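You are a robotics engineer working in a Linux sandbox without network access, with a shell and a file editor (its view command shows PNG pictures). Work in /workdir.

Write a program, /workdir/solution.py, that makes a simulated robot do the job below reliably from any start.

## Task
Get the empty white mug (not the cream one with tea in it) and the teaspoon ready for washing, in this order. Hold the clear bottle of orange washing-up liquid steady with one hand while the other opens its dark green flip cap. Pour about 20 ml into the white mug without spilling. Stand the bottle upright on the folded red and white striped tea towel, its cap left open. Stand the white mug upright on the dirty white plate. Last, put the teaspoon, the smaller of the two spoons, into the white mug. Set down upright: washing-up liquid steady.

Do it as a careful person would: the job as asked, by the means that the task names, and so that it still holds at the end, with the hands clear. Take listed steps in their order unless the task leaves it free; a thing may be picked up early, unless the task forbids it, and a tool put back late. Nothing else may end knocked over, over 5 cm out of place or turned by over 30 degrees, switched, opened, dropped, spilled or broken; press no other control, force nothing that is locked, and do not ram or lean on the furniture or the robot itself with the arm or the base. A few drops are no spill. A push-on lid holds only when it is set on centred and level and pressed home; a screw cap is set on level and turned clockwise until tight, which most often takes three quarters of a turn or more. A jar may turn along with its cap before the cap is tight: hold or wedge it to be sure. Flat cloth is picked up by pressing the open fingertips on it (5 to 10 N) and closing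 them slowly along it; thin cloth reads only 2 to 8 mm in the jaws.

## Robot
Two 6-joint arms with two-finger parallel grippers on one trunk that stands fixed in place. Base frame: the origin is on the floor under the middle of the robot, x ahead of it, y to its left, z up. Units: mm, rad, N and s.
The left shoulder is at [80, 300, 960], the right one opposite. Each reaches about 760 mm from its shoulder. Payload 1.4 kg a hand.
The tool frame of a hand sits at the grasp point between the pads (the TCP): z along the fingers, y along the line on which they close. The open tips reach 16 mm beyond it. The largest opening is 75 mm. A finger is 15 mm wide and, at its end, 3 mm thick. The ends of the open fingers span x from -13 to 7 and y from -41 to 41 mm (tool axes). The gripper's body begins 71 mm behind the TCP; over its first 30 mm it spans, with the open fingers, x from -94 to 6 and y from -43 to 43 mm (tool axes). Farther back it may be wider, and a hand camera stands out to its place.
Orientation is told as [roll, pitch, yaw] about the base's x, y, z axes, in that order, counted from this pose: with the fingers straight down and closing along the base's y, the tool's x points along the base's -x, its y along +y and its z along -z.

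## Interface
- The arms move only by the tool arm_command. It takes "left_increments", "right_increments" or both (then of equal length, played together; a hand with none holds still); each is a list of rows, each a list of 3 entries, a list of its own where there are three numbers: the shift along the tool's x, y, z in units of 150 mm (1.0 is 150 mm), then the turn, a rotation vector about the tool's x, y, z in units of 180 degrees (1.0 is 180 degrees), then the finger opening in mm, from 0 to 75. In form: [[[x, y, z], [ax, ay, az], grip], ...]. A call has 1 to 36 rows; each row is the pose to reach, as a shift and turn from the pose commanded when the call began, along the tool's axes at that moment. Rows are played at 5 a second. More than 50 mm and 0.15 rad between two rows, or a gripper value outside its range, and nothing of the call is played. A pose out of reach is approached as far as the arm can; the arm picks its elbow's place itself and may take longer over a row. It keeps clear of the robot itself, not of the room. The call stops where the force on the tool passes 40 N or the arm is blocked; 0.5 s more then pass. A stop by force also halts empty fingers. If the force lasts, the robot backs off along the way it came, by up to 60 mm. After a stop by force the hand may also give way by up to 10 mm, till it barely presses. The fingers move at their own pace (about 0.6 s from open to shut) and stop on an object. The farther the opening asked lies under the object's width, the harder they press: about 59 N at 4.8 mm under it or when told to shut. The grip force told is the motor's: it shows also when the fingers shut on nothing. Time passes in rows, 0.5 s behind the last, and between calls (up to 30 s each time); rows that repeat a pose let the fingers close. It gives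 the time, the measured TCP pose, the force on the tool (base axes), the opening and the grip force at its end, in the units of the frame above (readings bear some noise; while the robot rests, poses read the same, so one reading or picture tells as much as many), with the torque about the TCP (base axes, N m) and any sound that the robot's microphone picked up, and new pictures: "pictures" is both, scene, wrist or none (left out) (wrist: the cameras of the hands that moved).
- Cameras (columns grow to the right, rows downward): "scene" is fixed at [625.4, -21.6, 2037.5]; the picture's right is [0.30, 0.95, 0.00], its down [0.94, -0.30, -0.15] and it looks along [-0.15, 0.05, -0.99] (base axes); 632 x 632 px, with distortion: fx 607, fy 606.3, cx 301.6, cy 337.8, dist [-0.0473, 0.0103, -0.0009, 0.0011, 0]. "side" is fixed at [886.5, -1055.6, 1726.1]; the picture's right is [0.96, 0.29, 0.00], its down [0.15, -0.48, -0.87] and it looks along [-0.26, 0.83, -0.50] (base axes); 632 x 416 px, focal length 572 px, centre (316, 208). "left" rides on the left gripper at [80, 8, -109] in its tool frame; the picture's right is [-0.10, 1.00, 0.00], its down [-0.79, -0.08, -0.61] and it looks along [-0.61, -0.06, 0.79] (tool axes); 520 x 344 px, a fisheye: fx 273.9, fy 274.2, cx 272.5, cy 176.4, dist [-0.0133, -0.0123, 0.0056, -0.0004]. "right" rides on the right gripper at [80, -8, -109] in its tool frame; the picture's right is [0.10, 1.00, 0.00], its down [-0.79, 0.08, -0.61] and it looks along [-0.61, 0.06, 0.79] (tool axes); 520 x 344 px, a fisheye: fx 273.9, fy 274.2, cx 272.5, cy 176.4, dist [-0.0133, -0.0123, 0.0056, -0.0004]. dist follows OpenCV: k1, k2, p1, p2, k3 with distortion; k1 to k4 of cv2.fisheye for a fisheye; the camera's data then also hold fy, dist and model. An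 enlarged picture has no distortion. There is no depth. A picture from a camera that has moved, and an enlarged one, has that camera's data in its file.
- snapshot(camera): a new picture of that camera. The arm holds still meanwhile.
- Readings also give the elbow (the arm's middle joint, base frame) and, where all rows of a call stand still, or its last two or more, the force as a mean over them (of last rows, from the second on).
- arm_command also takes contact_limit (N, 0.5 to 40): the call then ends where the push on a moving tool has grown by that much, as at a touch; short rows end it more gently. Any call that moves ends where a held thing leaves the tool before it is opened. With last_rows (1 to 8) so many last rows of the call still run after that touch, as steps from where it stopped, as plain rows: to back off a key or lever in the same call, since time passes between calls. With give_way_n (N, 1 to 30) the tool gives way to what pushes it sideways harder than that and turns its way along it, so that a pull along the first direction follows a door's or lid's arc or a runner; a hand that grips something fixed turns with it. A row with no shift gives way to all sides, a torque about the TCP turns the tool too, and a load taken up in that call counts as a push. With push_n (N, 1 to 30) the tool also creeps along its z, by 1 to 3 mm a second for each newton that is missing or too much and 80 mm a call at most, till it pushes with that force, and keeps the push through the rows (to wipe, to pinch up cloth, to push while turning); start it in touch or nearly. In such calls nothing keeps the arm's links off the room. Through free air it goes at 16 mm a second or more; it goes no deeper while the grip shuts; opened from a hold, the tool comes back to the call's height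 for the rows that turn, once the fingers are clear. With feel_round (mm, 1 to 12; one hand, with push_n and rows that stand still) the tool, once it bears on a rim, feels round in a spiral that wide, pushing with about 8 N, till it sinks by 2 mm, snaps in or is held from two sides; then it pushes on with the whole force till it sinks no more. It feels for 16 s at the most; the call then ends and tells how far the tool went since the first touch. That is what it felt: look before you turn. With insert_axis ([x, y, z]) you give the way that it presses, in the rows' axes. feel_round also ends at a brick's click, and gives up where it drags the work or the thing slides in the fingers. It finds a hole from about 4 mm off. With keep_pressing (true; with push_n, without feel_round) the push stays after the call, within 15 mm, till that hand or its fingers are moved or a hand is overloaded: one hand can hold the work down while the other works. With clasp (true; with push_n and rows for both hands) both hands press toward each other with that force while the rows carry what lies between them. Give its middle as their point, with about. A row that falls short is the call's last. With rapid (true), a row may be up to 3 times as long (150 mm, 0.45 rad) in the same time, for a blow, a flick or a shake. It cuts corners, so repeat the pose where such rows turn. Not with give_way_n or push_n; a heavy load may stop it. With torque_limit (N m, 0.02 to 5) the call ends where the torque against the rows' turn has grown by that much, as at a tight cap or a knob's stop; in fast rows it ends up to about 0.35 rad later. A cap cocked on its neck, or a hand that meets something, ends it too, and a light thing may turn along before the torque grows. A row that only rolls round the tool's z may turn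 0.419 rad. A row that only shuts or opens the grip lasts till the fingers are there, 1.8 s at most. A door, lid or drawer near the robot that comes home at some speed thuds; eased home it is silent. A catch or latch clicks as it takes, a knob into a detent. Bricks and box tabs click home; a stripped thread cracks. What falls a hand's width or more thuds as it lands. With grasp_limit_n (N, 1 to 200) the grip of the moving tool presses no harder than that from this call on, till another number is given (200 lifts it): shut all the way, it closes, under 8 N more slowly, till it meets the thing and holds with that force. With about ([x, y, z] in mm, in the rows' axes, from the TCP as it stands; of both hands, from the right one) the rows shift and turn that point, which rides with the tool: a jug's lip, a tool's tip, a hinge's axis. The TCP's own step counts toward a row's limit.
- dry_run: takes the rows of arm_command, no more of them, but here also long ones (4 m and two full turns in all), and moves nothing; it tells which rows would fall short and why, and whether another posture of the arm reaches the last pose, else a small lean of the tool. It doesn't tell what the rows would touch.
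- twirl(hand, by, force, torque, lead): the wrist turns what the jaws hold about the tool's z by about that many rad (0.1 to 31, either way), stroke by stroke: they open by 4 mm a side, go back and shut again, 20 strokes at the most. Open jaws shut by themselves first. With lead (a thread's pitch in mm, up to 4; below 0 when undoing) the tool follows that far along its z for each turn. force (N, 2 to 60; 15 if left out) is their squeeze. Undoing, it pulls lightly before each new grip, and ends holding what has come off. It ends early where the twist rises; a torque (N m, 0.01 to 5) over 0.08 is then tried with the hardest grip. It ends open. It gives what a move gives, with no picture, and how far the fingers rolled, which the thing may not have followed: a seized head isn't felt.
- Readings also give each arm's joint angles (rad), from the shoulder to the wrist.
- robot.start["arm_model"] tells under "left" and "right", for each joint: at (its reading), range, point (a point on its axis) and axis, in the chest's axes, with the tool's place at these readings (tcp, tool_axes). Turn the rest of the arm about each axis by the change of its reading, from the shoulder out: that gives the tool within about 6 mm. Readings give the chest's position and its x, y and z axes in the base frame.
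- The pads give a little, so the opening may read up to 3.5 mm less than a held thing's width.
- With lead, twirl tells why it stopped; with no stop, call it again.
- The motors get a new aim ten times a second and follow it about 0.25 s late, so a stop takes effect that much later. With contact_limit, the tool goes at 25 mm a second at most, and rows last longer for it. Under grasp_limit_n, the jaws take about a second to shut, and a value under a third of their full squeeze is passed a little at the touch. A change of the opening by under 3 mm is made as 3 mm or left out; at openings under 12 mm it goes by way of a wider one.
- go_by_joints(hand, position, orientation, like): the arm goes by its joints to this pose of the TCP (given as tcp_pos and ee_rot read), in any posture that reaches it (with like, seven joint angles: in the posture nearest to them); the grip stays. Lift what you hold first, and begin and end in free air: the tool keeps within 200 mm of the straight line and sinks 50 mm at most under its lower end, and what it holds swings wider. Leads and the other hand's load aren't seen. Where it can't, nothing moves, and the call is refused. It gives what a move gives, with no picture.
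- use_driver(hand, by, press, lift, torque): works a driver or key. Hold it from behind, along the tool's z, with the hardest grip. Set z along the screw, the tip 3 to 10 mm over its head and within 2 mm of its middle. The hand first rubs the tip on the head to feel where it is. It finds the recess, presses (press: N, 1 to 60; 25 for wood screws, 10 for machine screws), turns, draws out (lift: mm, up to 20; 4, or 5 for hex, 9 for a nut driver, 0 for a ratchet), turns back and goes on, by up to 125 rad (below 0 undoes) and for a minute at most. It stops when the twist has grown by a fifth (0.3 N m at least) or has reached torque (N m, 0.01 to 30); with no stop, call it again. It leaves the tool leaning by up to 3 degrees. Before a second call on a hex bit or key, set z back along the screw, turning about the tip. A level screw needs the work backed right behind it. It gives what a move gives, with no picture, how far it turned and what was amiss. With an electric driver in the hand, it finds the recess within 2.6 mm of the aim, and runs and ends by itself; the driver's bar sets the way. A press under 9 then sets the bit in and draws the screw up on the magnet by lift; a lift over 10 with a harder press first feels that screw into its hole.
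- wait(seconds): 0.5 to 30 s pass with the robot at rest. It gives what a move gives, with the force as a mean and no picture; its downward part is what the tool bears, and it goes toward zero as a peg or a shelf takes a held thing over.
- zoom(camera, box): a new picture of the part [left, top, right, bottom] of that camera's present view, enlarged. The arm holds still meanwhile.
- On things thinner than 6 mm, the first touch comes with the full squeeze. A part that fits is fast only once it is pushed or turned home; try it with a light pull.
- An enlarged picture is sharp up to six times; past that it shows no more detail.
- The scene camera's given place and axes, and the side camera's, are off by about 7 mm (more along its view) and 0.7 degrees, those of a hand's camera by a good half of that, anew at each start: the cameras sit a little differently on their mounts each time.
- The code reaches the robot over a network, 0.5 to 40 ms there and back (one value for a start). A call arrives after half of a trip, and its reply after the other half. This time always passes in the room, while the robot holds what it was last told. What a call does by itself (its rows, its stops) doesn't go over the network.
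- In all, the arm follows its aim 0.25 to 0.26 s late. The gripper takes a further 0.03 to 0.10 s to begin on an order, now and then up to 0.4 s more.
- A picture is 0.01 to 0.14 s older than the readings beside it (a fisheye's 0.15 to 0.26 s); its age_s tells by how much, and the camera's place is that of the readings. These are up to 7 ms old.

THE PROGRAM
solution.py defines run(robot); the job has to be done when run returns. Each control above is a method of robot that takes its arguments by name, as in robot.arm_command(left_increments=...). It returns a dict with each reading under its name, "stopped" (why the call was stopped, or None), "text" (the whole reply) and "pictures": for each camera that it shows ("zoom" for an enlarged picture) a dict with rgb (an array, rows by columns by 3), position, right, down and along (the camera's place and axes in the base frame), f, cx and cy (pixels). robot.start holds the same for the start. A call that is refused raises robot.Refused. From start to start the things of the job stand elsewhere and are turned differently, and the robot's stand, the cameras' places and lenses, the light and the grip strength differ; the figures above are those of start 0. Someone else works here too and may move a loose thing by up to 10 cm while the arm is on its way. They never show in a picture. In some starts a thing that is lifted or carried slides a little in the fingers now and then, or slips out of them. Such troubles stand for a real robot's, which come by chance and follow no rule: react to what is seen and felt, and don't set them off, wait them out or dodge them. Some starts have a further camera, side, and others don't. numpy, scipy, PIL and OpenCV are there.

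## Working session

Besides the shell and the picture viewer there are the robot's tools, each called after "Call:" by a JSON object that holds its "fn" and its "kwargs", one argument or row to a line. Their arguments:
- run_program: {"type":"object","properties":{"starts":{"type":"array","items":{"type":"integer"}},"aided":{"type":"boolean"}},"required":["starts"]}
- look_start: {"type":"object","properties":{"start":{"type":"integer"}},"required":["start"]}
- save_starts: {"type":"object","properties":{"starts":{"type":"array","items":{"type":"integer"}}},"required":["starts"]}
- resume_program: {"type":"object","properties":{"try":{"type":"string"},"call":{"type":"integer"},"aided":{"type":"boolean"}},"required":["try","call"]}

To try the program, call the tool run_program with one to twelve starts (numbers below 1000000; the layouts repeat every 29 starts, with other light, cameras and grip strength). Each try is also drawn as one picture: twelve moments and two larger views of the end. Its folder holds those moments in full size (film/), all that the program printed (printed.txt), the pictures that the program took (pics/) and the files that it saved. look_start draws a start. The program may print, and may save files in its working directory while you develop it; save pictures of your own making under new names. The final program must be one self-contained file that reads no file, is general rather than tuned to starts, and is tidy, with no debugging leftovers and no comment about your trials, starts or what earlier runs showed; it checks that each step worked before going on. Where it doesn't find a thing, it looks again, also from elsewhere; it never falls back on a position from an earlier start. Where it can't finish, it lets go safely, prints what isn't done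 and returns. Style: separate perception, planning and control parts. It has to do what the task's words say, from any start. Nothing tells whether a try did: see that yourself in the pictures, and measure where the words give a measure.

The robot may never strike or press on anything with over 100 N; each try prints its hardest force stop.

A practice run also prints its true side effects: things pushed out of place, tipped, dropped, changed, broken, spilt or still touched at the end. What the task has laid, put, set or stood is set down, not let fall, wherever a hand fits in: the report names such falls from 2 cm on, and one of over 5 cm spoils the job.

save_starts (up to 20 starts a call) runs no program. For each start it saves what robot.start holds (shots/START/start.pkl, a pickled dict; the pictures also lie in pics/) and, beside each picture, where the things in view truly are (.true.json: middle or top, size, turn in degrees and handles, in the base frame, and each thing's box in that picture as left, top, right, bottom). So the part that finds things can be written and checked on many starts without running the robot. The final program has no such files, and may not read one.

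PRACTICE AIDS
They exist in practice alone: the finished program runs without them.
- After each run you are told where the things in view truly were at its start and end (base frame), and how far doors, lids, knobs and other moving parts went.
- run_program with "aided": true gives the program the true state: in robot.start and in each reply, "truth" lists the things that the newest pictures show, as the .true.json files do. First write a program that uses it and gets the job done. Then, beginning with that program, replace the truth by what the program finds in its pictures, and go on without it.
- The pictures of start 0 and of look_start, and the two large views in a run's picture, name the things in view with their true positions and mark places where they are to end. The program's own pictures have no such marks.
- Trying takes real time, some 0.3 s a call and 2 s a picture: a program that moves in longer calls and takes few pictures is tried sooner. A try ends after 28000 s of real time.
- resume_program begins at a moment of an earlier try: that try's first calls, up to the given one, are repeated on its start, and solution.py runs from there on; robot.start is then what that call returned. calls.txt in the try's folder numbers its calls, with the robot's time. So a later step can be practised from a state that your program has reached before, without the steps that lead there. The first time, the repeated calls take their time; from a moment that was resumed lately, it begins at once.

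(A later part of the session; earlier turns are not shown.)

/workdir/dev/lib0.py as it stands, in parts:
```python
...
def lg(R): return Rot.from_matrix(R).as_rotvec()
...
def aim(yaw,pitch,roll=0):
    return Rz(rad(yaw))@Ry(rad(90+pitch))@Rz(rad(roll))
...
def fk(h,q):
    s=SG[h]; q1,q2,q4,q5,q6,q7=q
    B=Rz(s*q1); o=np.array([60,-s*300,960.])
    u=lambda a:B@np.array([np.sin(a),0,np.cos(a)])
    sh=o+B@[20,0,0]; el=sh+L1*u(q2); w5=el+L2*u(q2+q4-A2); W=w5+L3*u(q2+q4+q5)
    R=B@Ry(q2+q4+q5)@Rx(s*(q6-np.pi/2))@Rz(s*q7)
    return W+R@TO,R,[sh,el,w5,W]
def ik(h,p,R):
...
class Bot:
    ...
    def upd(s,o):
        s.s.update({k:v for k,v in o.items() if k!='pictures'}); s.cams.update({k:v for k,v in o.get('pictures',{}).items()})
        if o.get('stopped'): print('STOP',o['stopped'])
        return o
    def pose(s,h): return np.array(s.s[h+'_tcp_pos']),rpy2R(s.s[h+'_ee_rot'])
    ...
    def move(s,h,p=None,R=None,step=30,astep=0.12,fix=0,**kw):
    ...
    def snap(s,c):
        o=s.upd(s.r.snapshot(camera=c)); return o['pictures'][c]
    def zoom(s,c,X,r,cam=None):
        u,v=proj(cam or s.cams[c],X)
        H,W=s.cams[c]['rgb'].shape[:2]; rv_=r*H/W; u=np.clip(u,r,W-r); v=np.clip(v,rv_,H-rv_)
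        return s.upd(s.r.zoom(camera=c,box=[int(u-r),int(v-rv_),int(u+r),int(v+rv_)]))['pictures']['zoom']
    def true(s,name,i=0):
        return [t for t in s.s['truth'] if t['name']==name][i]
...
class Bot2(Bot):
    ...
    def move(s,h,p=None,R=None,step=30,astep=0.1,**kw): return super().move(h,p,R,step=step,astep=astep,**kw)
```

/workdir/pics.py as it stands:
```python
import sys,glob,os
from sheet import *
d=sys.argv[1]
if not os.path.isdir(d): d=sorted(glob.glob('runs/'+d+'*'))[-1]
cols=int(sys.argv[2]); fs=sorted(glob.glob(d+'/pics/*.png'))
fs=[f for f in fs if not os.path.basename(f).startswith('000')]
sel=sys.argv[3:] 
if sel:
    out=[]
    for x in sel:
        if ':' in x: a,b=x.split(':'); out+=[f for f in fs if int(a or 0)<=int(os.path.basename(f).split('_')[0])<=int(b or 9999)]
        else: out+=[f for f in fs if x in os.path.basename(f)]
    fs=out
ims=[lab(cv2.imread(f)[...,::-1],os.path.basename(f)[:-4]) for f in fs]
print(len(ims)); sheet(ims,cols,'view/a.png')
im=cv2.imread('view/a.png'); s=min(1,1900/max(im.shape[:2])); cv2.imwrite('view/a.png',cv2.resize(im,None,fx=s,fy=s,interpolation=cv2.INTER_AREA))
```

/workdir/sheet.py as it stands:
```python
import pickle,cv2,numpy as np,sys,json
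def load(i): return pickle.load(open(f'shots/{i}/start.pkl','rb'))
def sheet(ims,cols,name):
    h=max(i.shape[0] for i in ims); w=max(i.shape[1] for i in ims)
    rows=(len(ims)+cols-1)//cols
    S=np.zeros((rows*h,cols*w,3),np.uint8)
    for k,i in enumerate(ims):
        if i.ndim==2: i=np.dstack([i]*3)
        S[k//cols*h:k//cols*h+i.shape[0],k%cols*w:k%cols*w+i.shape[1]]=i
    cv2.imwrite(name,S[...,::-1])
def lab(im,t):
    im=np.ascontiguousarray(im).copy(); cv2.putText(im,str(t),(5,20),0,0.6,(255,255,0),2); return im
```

View /workdir/view/a.png

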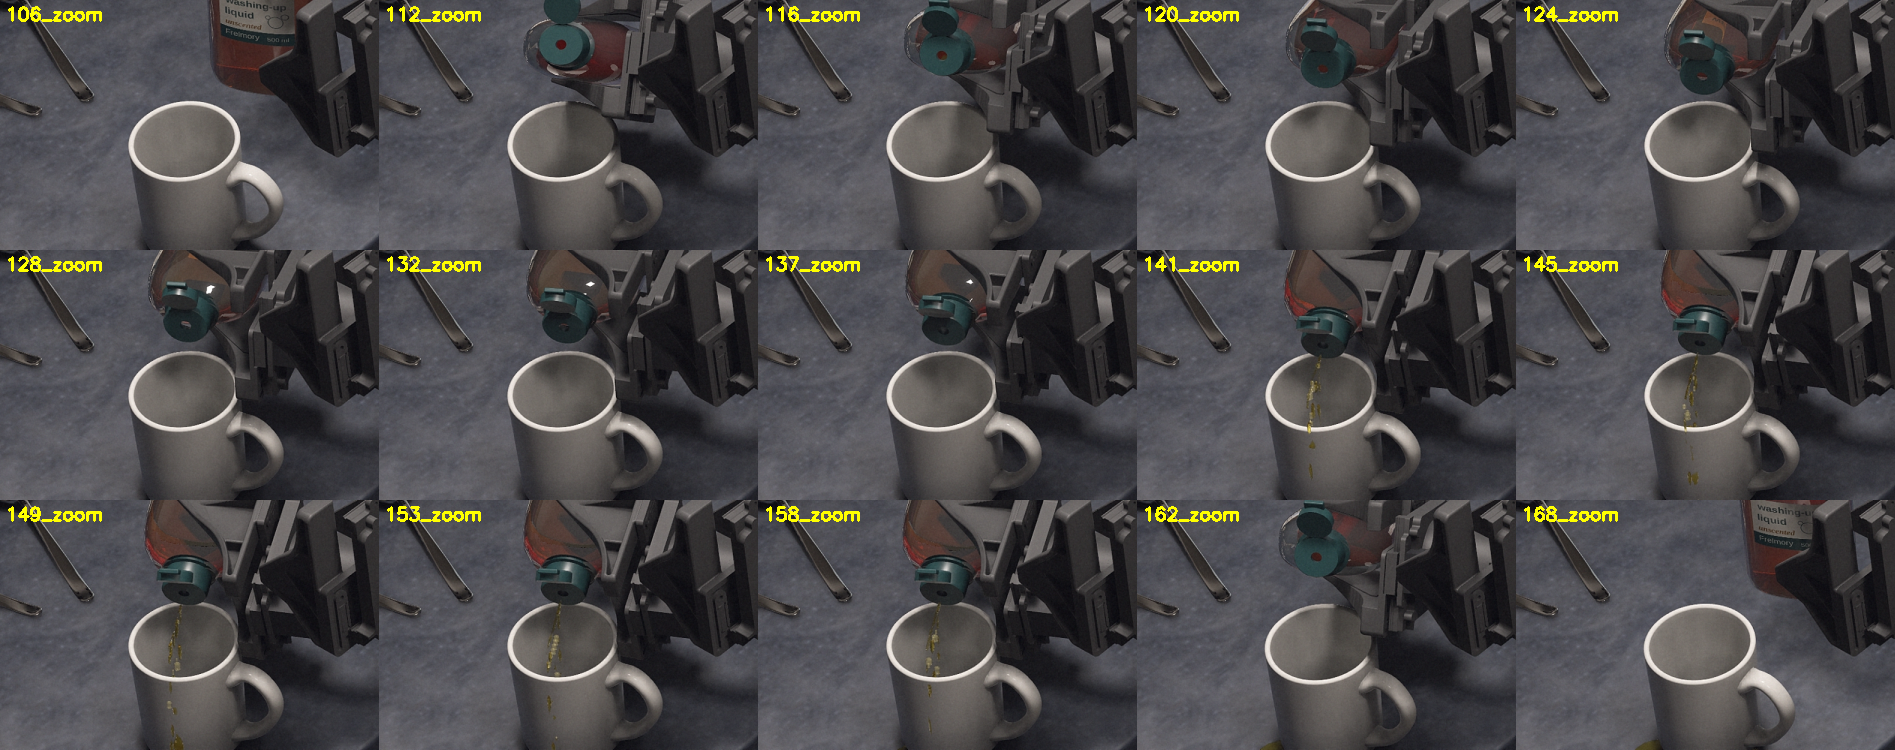

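View /workdir/view/b.png

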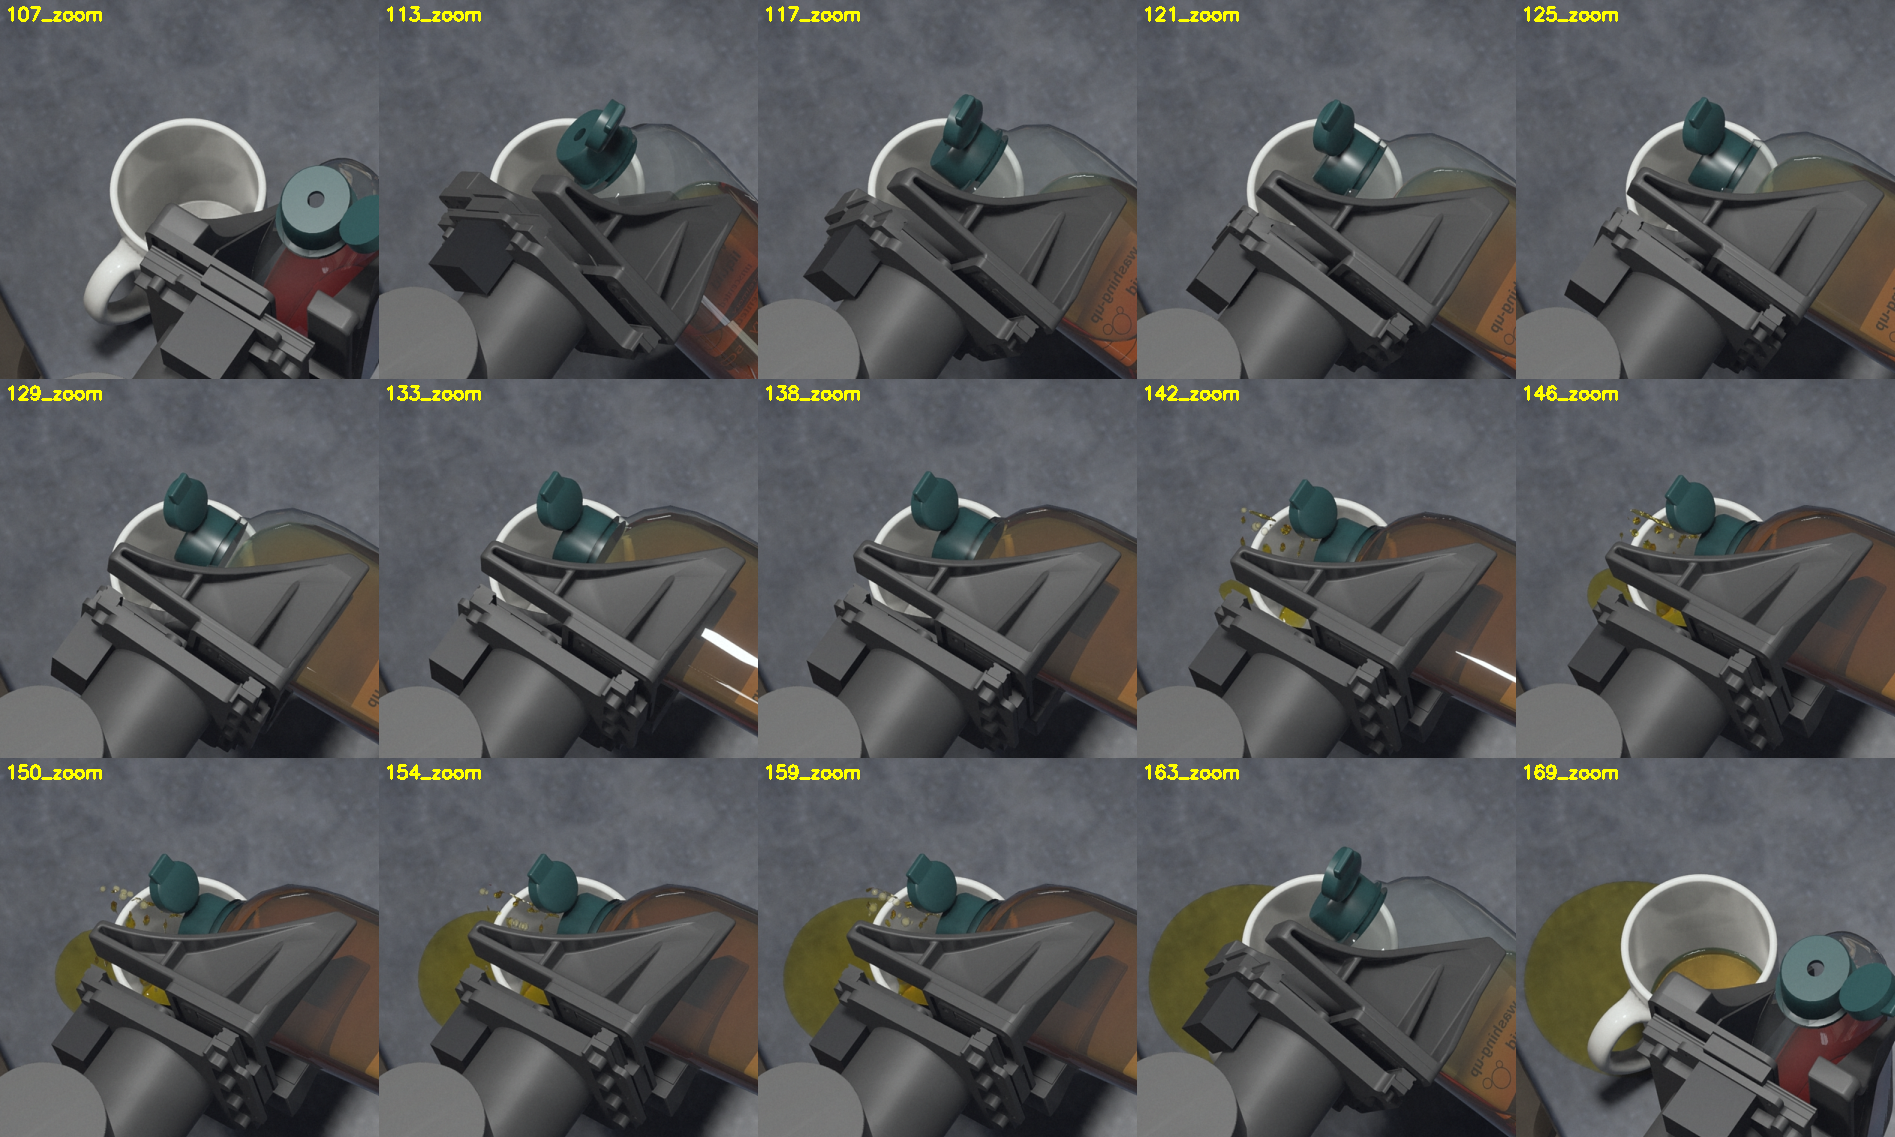

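```bash
cd /workdir; python3 pics.py 015 4 right
```

```text
16
```

View /workdir/view/a.png

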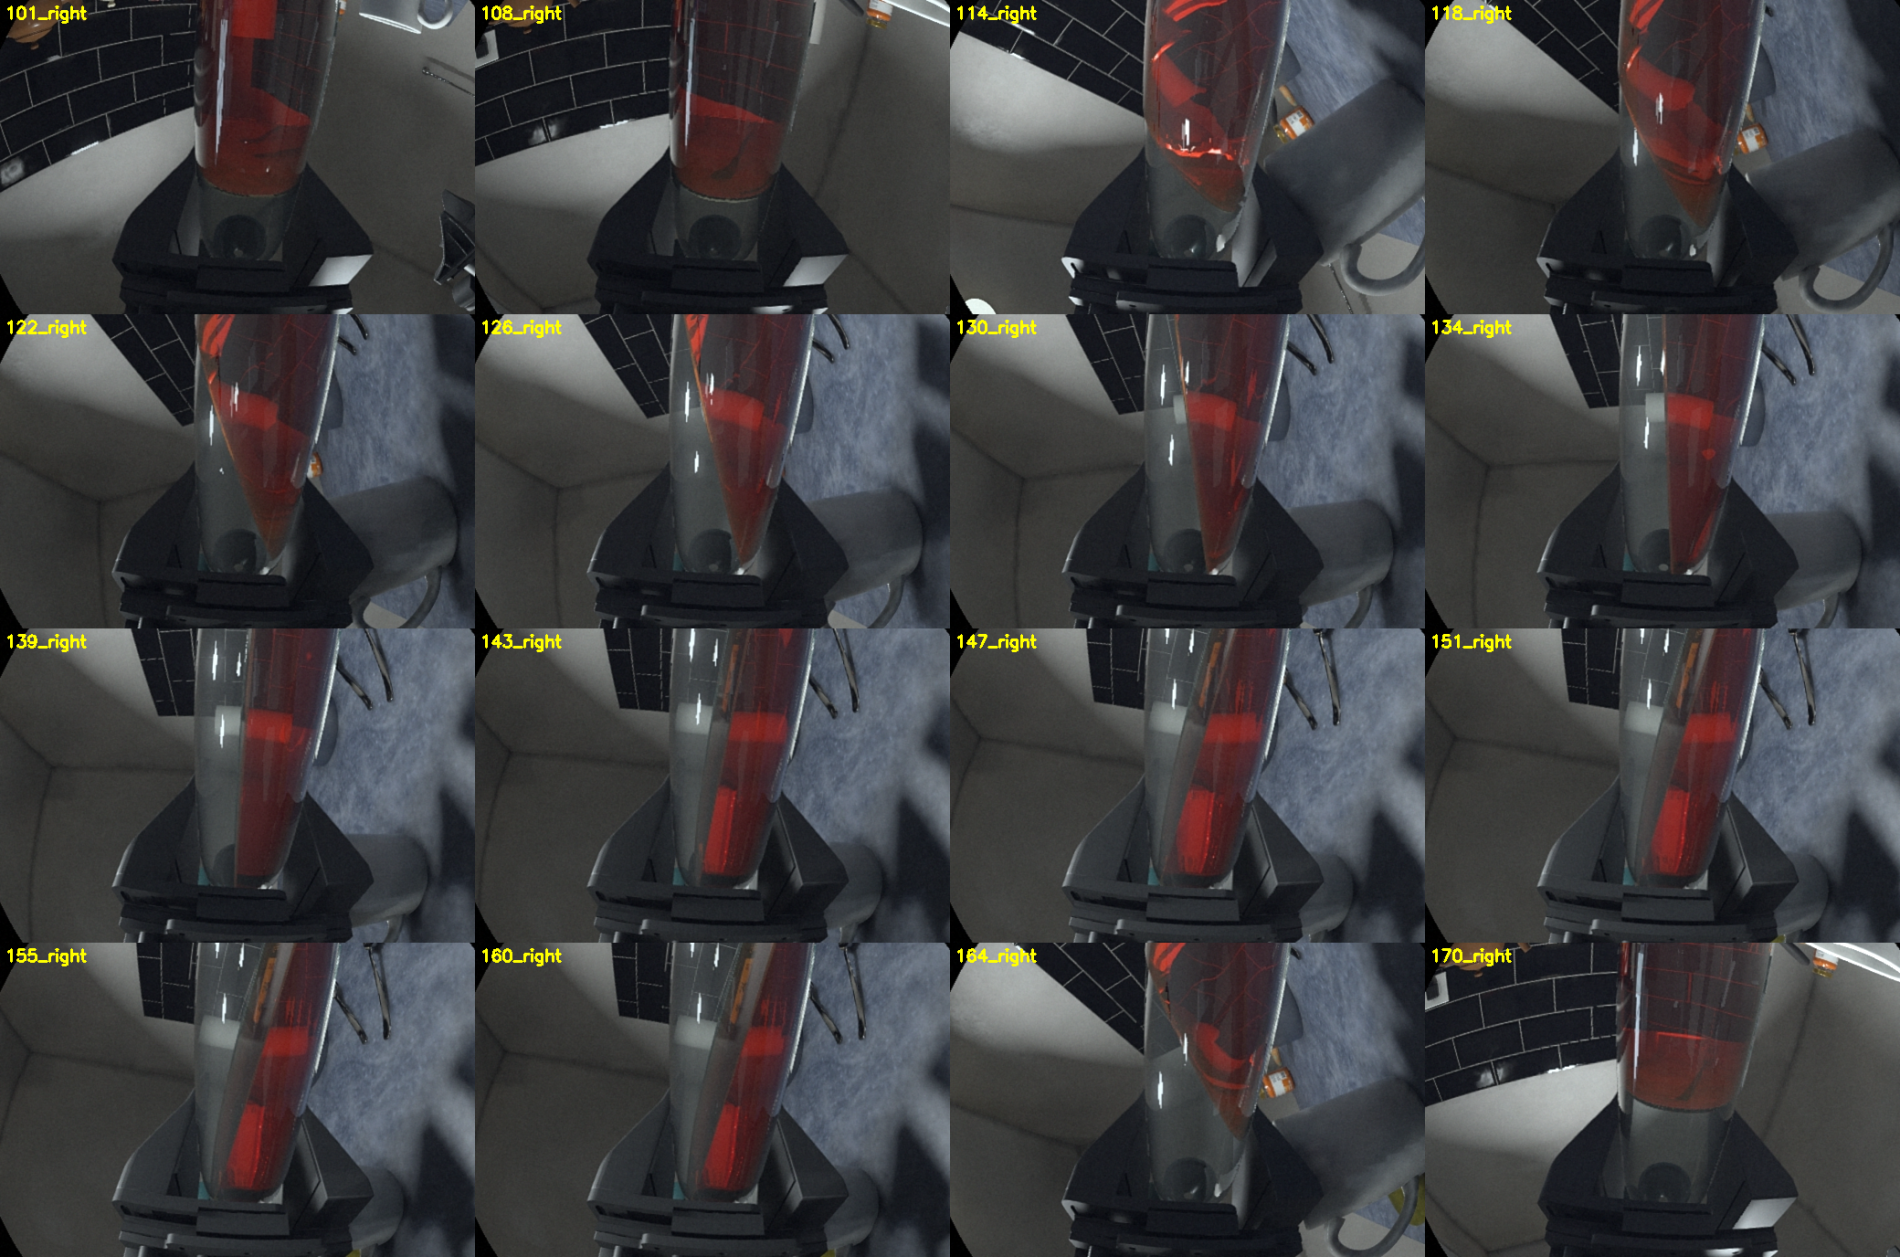

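```bash
cd /workdir; cat > /tmp/t.py <<'E'
exec(open('dev/lib0.py').read())
import re,glob
L=open('runs/015_start14/printed.txt').read().splitlines()
def jac(h,q):
    p,R,_=fk(h,q); J=np.zeros((6,6))
    for i in range(6):
        d=np.zeros(6); d[i]=1e-5; p2,R2,_=fk(h,q+d); J[:3,i]=(p2-p)/1e-5/1000; J[3:,i]=lg(R2@R.T)/1e-5
    return J
qs=[]; 
last=None
for l in L:
    m=re.match(r'([\d.]+) right -> \[(.*?)\] err \[(.*?)\]',l)
    if m: last=np.array(m[2].split(),float)+np.array(m[3].split(),float)
    m=re.search(r"'tilt': (\d+).*\} \[(.*?)\] \[(.*?)\] qc-qm \[(.*?)\]",l)
    if m:
        a=float(m[1]); F=np.array(eval(m[2])); T=np.array(eval(m[3])); e=np.array(m[4].split(),float)
        q=ik('right',last,aim(30,3,-a))[0]
        tau=jac('right',q).T@np.r_[F,T]
        print(a,tau,e,'|',-tau/e*1e3)
E
python3 /tmp/t.py; grep -A25 -m1 "^t:" runs/015_start14/printed.txt | head -40; sed -n 8,16p runs/015_start14/printed.txt | cut -c1-300
```

```text
2.0 [ 0.09  1.76  1.03  0.39 -0.09  0.08] [  8.66 -57.76  22.94 -99.66  -1.87   0.6 ] | [ -10.25   30.49  -44.94    3.93  -50.24 -139.29]
44.0 [ 1.03  4.33  1.86  0.34 -1.28  0.47] [  13.27 -117.99   75.26 -129.7    -5.2   -40.32] | [ -77.29   36.74  -24.72    2.58 -246.39   11.77]
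59.0 [ 1.82  3.87  0.91 -0.02 -2.2   0.5 ] [   6.9  -109.78   67.   -125.13   -5.92  -46.78] | [-263.17   35.25  -13.62   -0.18 -371.24   10.64]
69.0 [ 1.24  2.47  0.76  0.21 -1.19  0.42] [   9.68  -87.55   50.6  -110.07   -1.84  -46.45] | [-128.56   28.24  -14.92    1.91 -645.18    9.06]
74.0 [-1.54  2.36  2.7   1.25  1.67  0.54] [  9.05 -85.49  34.39 -97.86  -3.91 -43.98] | [169.64  27.65 -78.39  12.8  427.77  12.28]
79.0 [-0.93  1.79  1.62  0.79  0.62  0.36] [   6.84  -80.66   35.72 -117.18   -0.93  -42.06] | [136.08  22.21 -45.45   6.72 665.18   8.6 ]
84.0 [-1.16  1.39  1.49  0.68  0.93  0.42] [   7.07  -74.36   52.07 -112.75  -11.15  -45.74] | [163.43  18.7  -28.57   6.02  83.25   9.23]
89.0 [-2.17  1.67  2.11  0.91  1.75  0.53] [   6.72  -64.21   36.88 -107.59   -4.8   -43.06] | [322.51  26.06 -57.08   8.43 365.31  12.4 ]
95.0 [ 0.31  3.14  1.78  0.73 -0.33  0.32] [   6.79  -68.78   34.57 -108.27   -3.73  -38.13] | [-45.77  45.71 -51.45   6.71 -88.92   8.3 ]
100.0 [-1.93  1.08  1.87  0.78  1.96  0.45] [  12.61  -74.28   51.49 -128.32   -3.25  -36.51] | [152.96  14.48 -36.3    6.11 603.24  12.26]
100.0 [-0.8   1.97  1.84  0.82  0.84  0.3 ] [  12.61  -74.28   51.49 -128.32   -3.25  -36.51] | [ 63.25  26.52 -35.73   6.39 258.49   8.08]
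100.0 [-1.38  2.15  1.92  0.85  0.89  0.36] [  12.61  -74.28   51.49 -128.32   -3.25  -36.51] | [109.69  29.01 -37.2    6.61 272.64   9.87]
100.0 [-1.02  1.6   1.61  0.71  0.92  0.3 ] [  12.61  -74.28   51.49 -128.32   -3.25  -34.51] | [ 81.02  21.49 -31.22   5.56 281.82   8.82]
59.0 [ 0.83  3.01  1.5   0.5  -0.73  0.32] [   6.2  -119.77  102.78 -125.61  -12.54  -31.64] | [-133.94   25.11  -14.55    4.    -57.84   10.08]
0.0 [-0.16  2.78  3.19  1.69  0.37 -0.14] [  6.91 -52.4    3.88 -91.09  -7.04   2.38] | [  22.87   53.04 -822.47   18.57   51.95   57.07]
    68.9 {'name': 'washing-up liquid bottle', 'centre': [548.0, 221.0, 997.0], 'size': [82.0, 46.0, 214.0], 'yaw': -147.0, 'tilt': 44, 'foot_top_z': [903.0, 1091.0]} [8.1, 11.1, -4.8] [0.14, 0.1, -0.05] qc-qm [  13.27 -117.99   75.26 -129.7    -5.2   -40.32]
    {'name': 'mug', 'centre': [485.0, 294.0, 947.0], 'size': [116.0, 78.0, 95.0], 'yaw': -163.0, 'tilt': 0, 'foot_top_z': [900.0, 995.0], 'handles': [[434.0, 278.0, 955.0]]} None
70.1 right -> [ 558.85  234.01 1030.63] err [-0.05 -0.11 -1.13] [0.83 0.3  0.37] F [12.5, 16.9, -3.4] op 44.6 57.3
6
right_gripper_force: 57.3
right_joint angles: [0.96, 1.169, 0.0, 0.635, -0.18, 2.0, -1.009]
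right_elbow: [211.2, -84.0, 1063.0]
right joints allow a turn about the tool's z of: [2.967, -0.873]
chest position: [-0.0, 0.0, 960.1]
```

```bash
cd /workdir; cat > dev/layouts.py <<'E'
import json,glob,numpy as np
def layout(i):
    T={}
    for f in sorted(glob.glob(f'/workdir/shots/{i}/pics/*.true.json')):
        d=json.load(open(f)); d=d if isinstance(d,list) else d.get('things',d)
        for t in d:
            k=t['name']
            if k=='mug':
                k='mug' if abs(t['size'][2]-95)<2 and abs(t['size'][1]-78)<2 and 'mug' not in T else 'mug%d'%t['size'][2]
            T.setdefault(k,t)
    return T
if __name__=='__main__':
  for i in range(20):
    T=layout(i); s=f'{i:2d} '
    for k in ('washing-up liquid bottle','mug','folded tea towel','side plate','teaspoon'):
        s+= '%s(%4d,%4d,%4d) '%(k[:3],*T[k]['centre'][:2],T[k]['yaw']) if k in T else k[:3]+'(    ?         ) '
    print(s, T['cutlery drawer']['centre'][:2] if 'cutlery drawer' in T else '')
  print({k:(v['centre'],v.get('size')) for k,v in layout(0).items()})
E
python3 dev/layouts.py; python3 - <<'E'
from sheet import *
sheet([lab(load(i)['pictures']['scene']['rgb'],i) for i in (0,3,7,11,18,19)],3,'view/a.png')
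E
```

```text
 0 was( 597, 171,-101) mug( 479, 218,  23) fol( 761,   1,  43) sid( 517, -78,  10) tea( 453,-276,-167)  [609.0, 150.0]
 1 was( 552, 100,  33) mug( 584, 368,  82) fol( 723, -13,-165) sid( 500,-108,  88) tea( 582,-306,-173)  [609.0, 150.0]
 2 was( 455, 171,  75) mug( 612, 261,  20) fol( 720,  70, -90) sid( 530, -70, -90) tea( 550,-269, 155)  [609.0, 200.0]
 3 was( 468, 137, 148) mug( 460, 298,-115) fol( 785, 105,-155) sid( 561, -38,  -2) tea( 537,-188, -11)  [609.0, 250.0]
 4 was( 531, 158,   2) mug( 545, 373, -22) fol( 763,  23,  99) sid( 497,-109, 167) tea( 476,-344, 144)  [609.0, 150.0]
 5 was( 555, 126,  39) mug( 548, 338, 152) fol( 738,  23, 120) sid( 485,-186,  89) tea( 564,-403,  14)  [609.0, 150.0]
 6 was( 481,  16, -10) mug( 514, 175,  33) fol( 749, -61, 126) sid( 468,-175,   6) tea( 492,-377,-160)  [559.0, 100.0]
 7 was( 470, 174, -61) mug( 437, 323, 106) fol( 780, 116,  69) sid( 530, -20, -90) tea( 497,-281,  -3)  [609.0, 250.0]
 8 was( 440, 146, -30) mug( 463, 447, 102) fol( 683,  62,-134) sid( 446, -65,-178) tea( 501,-285,  23)  [559.0, 200.0]
 9 was( 500,  98,  26) mug( 531, 391, 112) fol( 770,  70, -90) sid( 580, -70, -90) tea( 502,-249, 150)  [659.0, 200.0]
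10 was( 471, 130, -16) mug( 444, 273,-169) fol( 748,  14, 171) sid( 491,-114, -68) tea( 509,-305, 161)  [609.0, 150.0]
11 was( 483,  64,  35) mug( 545, 234,  25) fol( 770, -30, -90) sid( 580,-170, -90) tea( 637,-349,-158)  [659.0, 100.0]
12 was( 494,  99,  15) mug( 622, 328,-149) fol( 770, -30, -90) sid( 580,-170, -90) tea( 618,-335, 165)  [659.0, 100.0]
13 was( 472, 160,  71) mug( 577, 282,-168) fol( 745,   8, 165) sid( 530,-120, -90) tea( 533,-391,  87)  [609.0, 150.0]
14 was( 520, -44,-134) mug( 485, 294,-163) fol( 777,-106, -33) sid( 530,-220, -90) tea( 467,-366, 173)  [609.0, 50.0]
15 was( 541,  88,  -1) mug( 482, 236,  34) fol( 788,  59,-140) sid( 530, -70, -90) tea( 559,-358, 149)  [609.0, 200.0]
16 was( 453,  53,-107) mug( 495, 346,  25) fol( 753,  -2, -33) sid( 530,-120, -90) tea( 598,-341,  68)  [609.0, 150.0]
17 was( 486,  53,  41) mug( 497, 259, -37) fol( 755,-103, -38) sid( 480,-183,  85) tea( 573,-458,  99)  [609.0, 50.0]
18 was( 528,-388, -11) mug( 689,-148,  85) fol( 585,-614, -51) sid( 269,-577, 140) tea( 119,-643, -54)  [572.0, -360.0]
19 was( 560, 196,  38) mug( 503, 405, 166) fol( 764,  24, -99) sid( 497,-120,-119) tea( 549,-367, -84)  [609.0, 150.0]
{'washing-up liquid bottle': ([597.0, 171.0, 1007.0], [82.0, 46.0, 214.0]), 'flip lid': ([596.0, 171.0, 1118.0], None), 'mug': ([479.0, 218.0, 947.0], [116.0, 78.0, 95.0]), 'folded tea towel': ([761.0, 1.0, 908.0], [158.0, 164.0, 17.0]), 'side plate': ([517.0, -78.0, 910.0], [200.0, 197.0, 20.0]), 'teaspoon': ([453.0, -276.0, 907.0], [140.0, 29.0, 14.0]), 'cutlery drawer': ([609.0, 150.0, 754.0], None), 'tumbler': ([600.0, -570.0, 946.0], [80.0, 78.0, 92.0]), 'food cupboard door': ([424.0, -351.0, 503.0], None), 'utensil drawer': ([608.0, 150.0, 600.0], None), 'mug95': ([740.0, -370.0, 947.0], [116.0, 78.0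, 95.0])}
```

View /workdir/view/a.png

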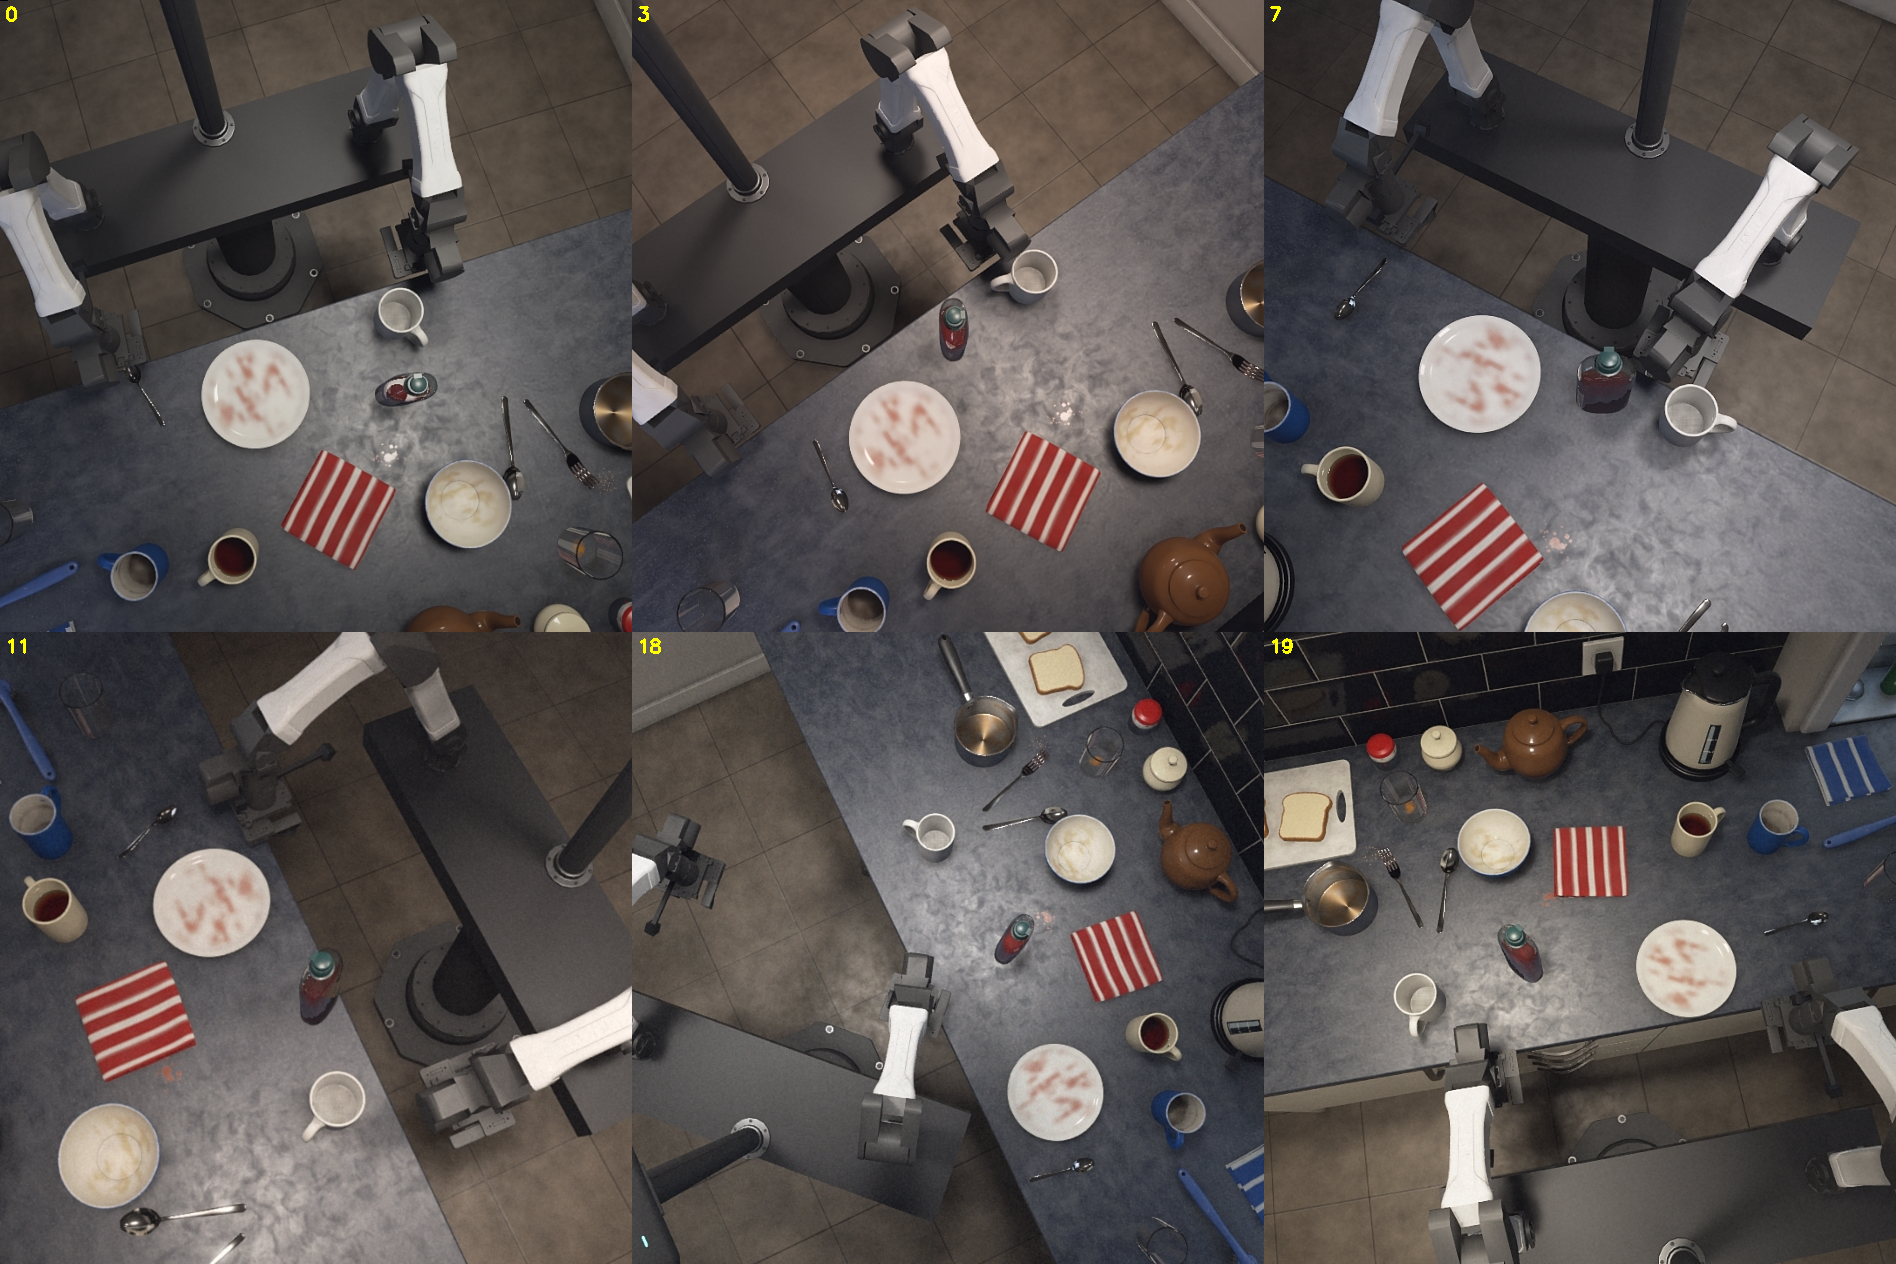

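```bash
cd /workdir; cat > dev/e7.py <<'E'
def run(robot):
    b=Bot2(robot); b.grip['right']=0; b.grip['left']=60
    h='right'; up=np.array([0,0,1.])
    b.bias[h]=np.array([0,-69,-9,-114,-16,14])*1e-3
    b.cmd[h]=fk(h,b.q(h)+np.array([1.42,-68.92,-8.88,-114.16,-16.21,14.22])*1e-3)[:2]
    b.snap('right'); b.snap('scene'); b.snap('side')
    P=np.array([560,20,1080.]); R=aim(40,3)
    b.move(h,P,R,fix=2)
    def level():
        b.upd(robot.wait(seconds=2)); c=b.snap('right'); robot.zoom(camera='right',box=[190,110,350,270])
        t=b.true('washing-up liquid bottle'); print('   ',b.s['t'],t['centre'],t['tilt'],b.pose(h)[0],b.s['right_force'],b.s['right_opening'])
    def rolls(a):
        o=b.upd(robot.arm_command(right_increments=[[[0,0,0],[0,0,-x/180],0] for x in a])); return o
    level()
    for tilt,hold in ((100,2),(110,2),(95,2),(115,2),(105,4),(100,2)):
        rolls([20,40,60,70]); t0=b.s['t']
        d=tilt-70+2.5
        rolls(list(np.linspace(0,d,4)[1:])); t1=b.s['t']
        b.upd(robot.wait(seconds=hold)); b.zoom('side',P+[-50,60,-60],60); b.snap('right'); tr=b.true('washing-up liquid bottle'); t2=b.s['t']; q7=b.q(h)[5]
        rolls(list(-np.linspace(0,d,4)[1:])); t3=b.s['t']
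        rolls([-20,-40,-60,-70]); print(tilt,tr['tilt'],tr['foot_top_z'],deg(q7),t0,t1,t2,t3); level()
E
cat dev/lib0.py dev/e7.py > solution.py
```

```text
(no output)
```

Call:
{"fn": "resume_program", "kwargs": {
  "try": "014_start14",
  "call": 85,
  "aided": true
}}

```text
start 14: the program crashed; ended at 116 s after 52 calls; force stops 0; side effects: washing up liquid tipped; spilled 193 ml or g; washing up liquid is still touched; something was spilt; picture: runs/016_start14/film.png
truly, at the start (base frame, mm): washing-up liquid bottle middle [520.0, -44.0, 1007.0], turned -134.0 degrees; flip lid middle [519.0, -43.0, 1118.0], turned to -0.0 degrees (shut 0.0, open 150.0); mug middle [485.0, 294.0, 947.0], turned -163.0 degrees; folded tea towel middle [777.0, -106.0, 908.0], turned -33.0 degrees; side plate middle [530.0, -220.0, 910.0], turned -90.0 degrees; teaspoon middle [467.0, -366.0, 907.0], turned 173.0 degrees; cutlery drawer middle [609.0, 50.0, 754.0], slid to 0.0 (shut 0.0, open 400.0); food cupboard door middle [424.0, -451.0, 503.0], turned to 0.0 degrees (shut 0.0, open 100.0)
truly, at the end (base frame, mm): washing-up liquid bottle middle [565.0, -2.0, 1099.0], turned -138.0 degrees; flip lid middle [487.0, 83.0, 1093.0], turned to 147.1 degrees (shut 0.0, open 150.0); mug middle [485.0, 294.0, 947.0], turned -163.0 degrees; folded tea towel middle [777.0, -106.0, 908.0], turned -33.0 degrees; side plate middle [530.0, -220.0, 910.0], turned -90.0 degrees; teaspoon middle [467.0, -366.0, 907.0], turned 173.0 degrees; cereal bowl middle [815.0, 115.0, 934.0], turned -90.0 degrees; cutlery drawer middle [609.0, 50.0, 754.0], slid to 0.0 (shut 0.0, open 400.0); spoon middle [755.0, 235.0, 909.0], turned -16.0 degrees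; mug middle [780.0, -310.0, 947.0], turned -70.0 degrees; fork middle [775.0, 325.0, 911.0], turned 18.0 degrees
truly, parts that move: flip lid turns from 0 (shut) to 150 (open) degrees: -0 at the start, -0 to 147.1 on the way, 147.1 at the end; cutlery drawer slides from 0 (shut) to 400 (open) mm: 0 at the start, 0 to 0 on the way, 0 at the end; food cupboard door turns from 0 (shut) to 100 (open) degrees: 0 at the start, 0 to 0 on the way, 0 at the end
64.6 right -> [ 560.   20. 1080.] err [-0.7 -3.5 12. ] [ 0.87 -0.96 -0.35] F [-6.3, -3.8, -3.5] op 44.6 56.8
65.3 right -> [ 560.   20. 1080.] err [-2.1  0.3  2.5] [-0.08 -0.03 -0.01] F [-1.7, -1.5, -3.8] op 44.6 56.7
66.1 right -> [ 560.   20. 1080.] err [-0.8 -0.9  3.3] [ 0.2  -0.25  0.11] F [-4.1, -2.8, -4.0] op 44.6 56.6
    68.6 [544.0, 17.0, 1059.0] 2 [ 559.2   19.1 1083.4] [-3.6, -2.2, -3.2] 44.6
100 101 [1052.0, 1142.0] -101.58541707669495 70.1 71.2 73.7 74.9
    79.0 [547.0, 20.0, 1048.0] 2 [ 561.7   21.7 1072.8] [-1.8, 0.3, -6.4] 44.6
110 112 [1045.0, 1171.0] -112.1278405071021 80.3 81.5 84.0 85.2
    89.0 [546.0, 21.0, 1049.0] 2 [ 561.2   22.2 1074.8] [-0.3, 0.2, -6.2] 44.6
95 97 [1067.0, 1139.0] -97.00175471564837 90.4 91.6 94.2 95.3
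    99.3 [548.0, 21.0, 1055.0] 3 [ 562.5   22.3 1080.6] [-0.4, 0.1, -4.9] 44.3
115 116 [1050.0, 1188.0] -116.59691130912253 100.7 101.8 104.3 105.5
    109.3 [545.0, 20.0, 1062.0] 3 [ 562.8   23.1 1083.4] [-1.1, 1.0, -5.8] 44.0
Traceback (most recent call last):
  File "solution.py", line 126, in run
    b.upd(robot.wait(seconds=hold)); b.zoom('side',P+[-50,60,-60],60); b.snap('right'); tr=b.true('washing-up liquid bottle'); t2=b.s['t']; q7=b.q(h)[5]
          ~~~~~~~~~~^^^^^^^^^^^^^^
Refused: the controller broke the call off; the robot may have moved
```

```bash
cd /workdir; tail -8 runs/016_start14/calls.txt; python3 pics.py 016 5 zoom right
```

```text
129 104.3 s snapshot
130 105.5 s arm_command
131 106.8 s arm_command
132 109.3 s wait
133 109.3 s snapshot
134 109.4 s zoom
135 110.8 s arm_command
136 111.9 s arm_command
19
```

View /workdir/view/a.png

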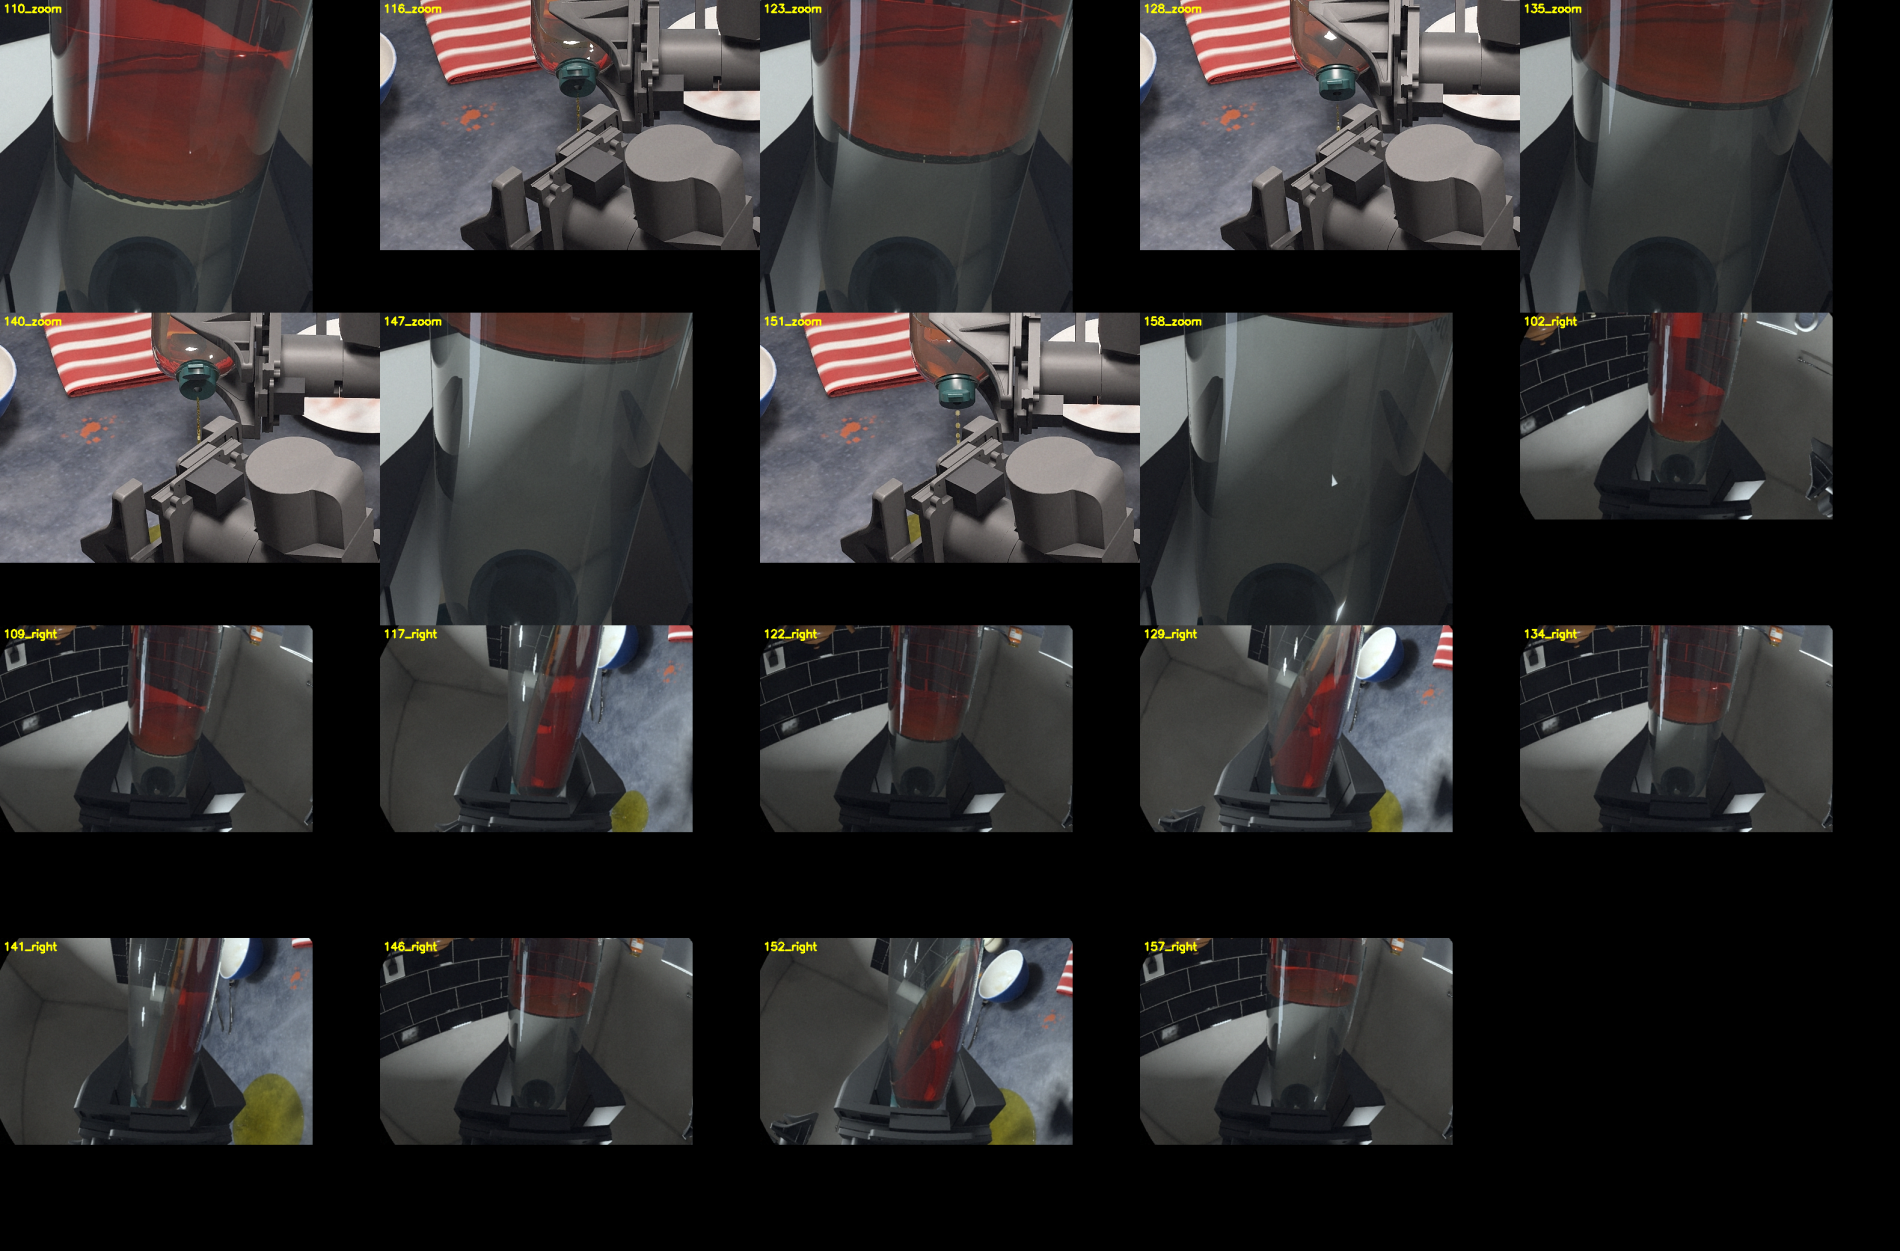

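```bash
cd /workdir; cat > /tmp/t.py <<'E'
exec(open('dev/lib0.py').read())
import glob
for n,zc in (('110',-15.4),('123',-15),('135',-15.3),('147',-15),('158',-18)):
    f=f'runs/016_start14/pics/{n}_zoom'; c=json.load(open(f+'.json')); im=cv2.imread(f+'.png').astype(float)
    if n=='110': print(c)
    red=(im[...,2]-im[...,1])[:,260:280].mean(1); 
    v=np.where(red>12)[0].max()
    d=np.array(c['along'])+np.array(c['right'])*(270-c['cx'])/c['f']+np.array(c['down'])*(v-c['cy'])/c['f']
    el=np.arctan2(d[2],np.hypot(d[0],d[1])); print(n,v,deg(el), (109+zc-39+4)*np.tan(el))
E
python3 /tmp/t.py
```

```text
{'position': [477.4, -59.8, 1007.9], 'right': [-0.6444, 0.7585, -0.0965], 'down': [-0.4887, -0.3115, 0.8149], 'along': [0.5881, 0.5724, 0.5714], 'f': 826.3, 'cx': 268.4, 'cy': 213.1, 'age_s': 0.167}
110 332 42.9578175433154 54.56478053922029
123 256 37.83341566701129 45.820229211424405
135 166 31.91838771810988 36.56367434474519
147 68 26.001279058321977 28.777853162608867
158 7 22.502135186843752 23.198404484044296
```

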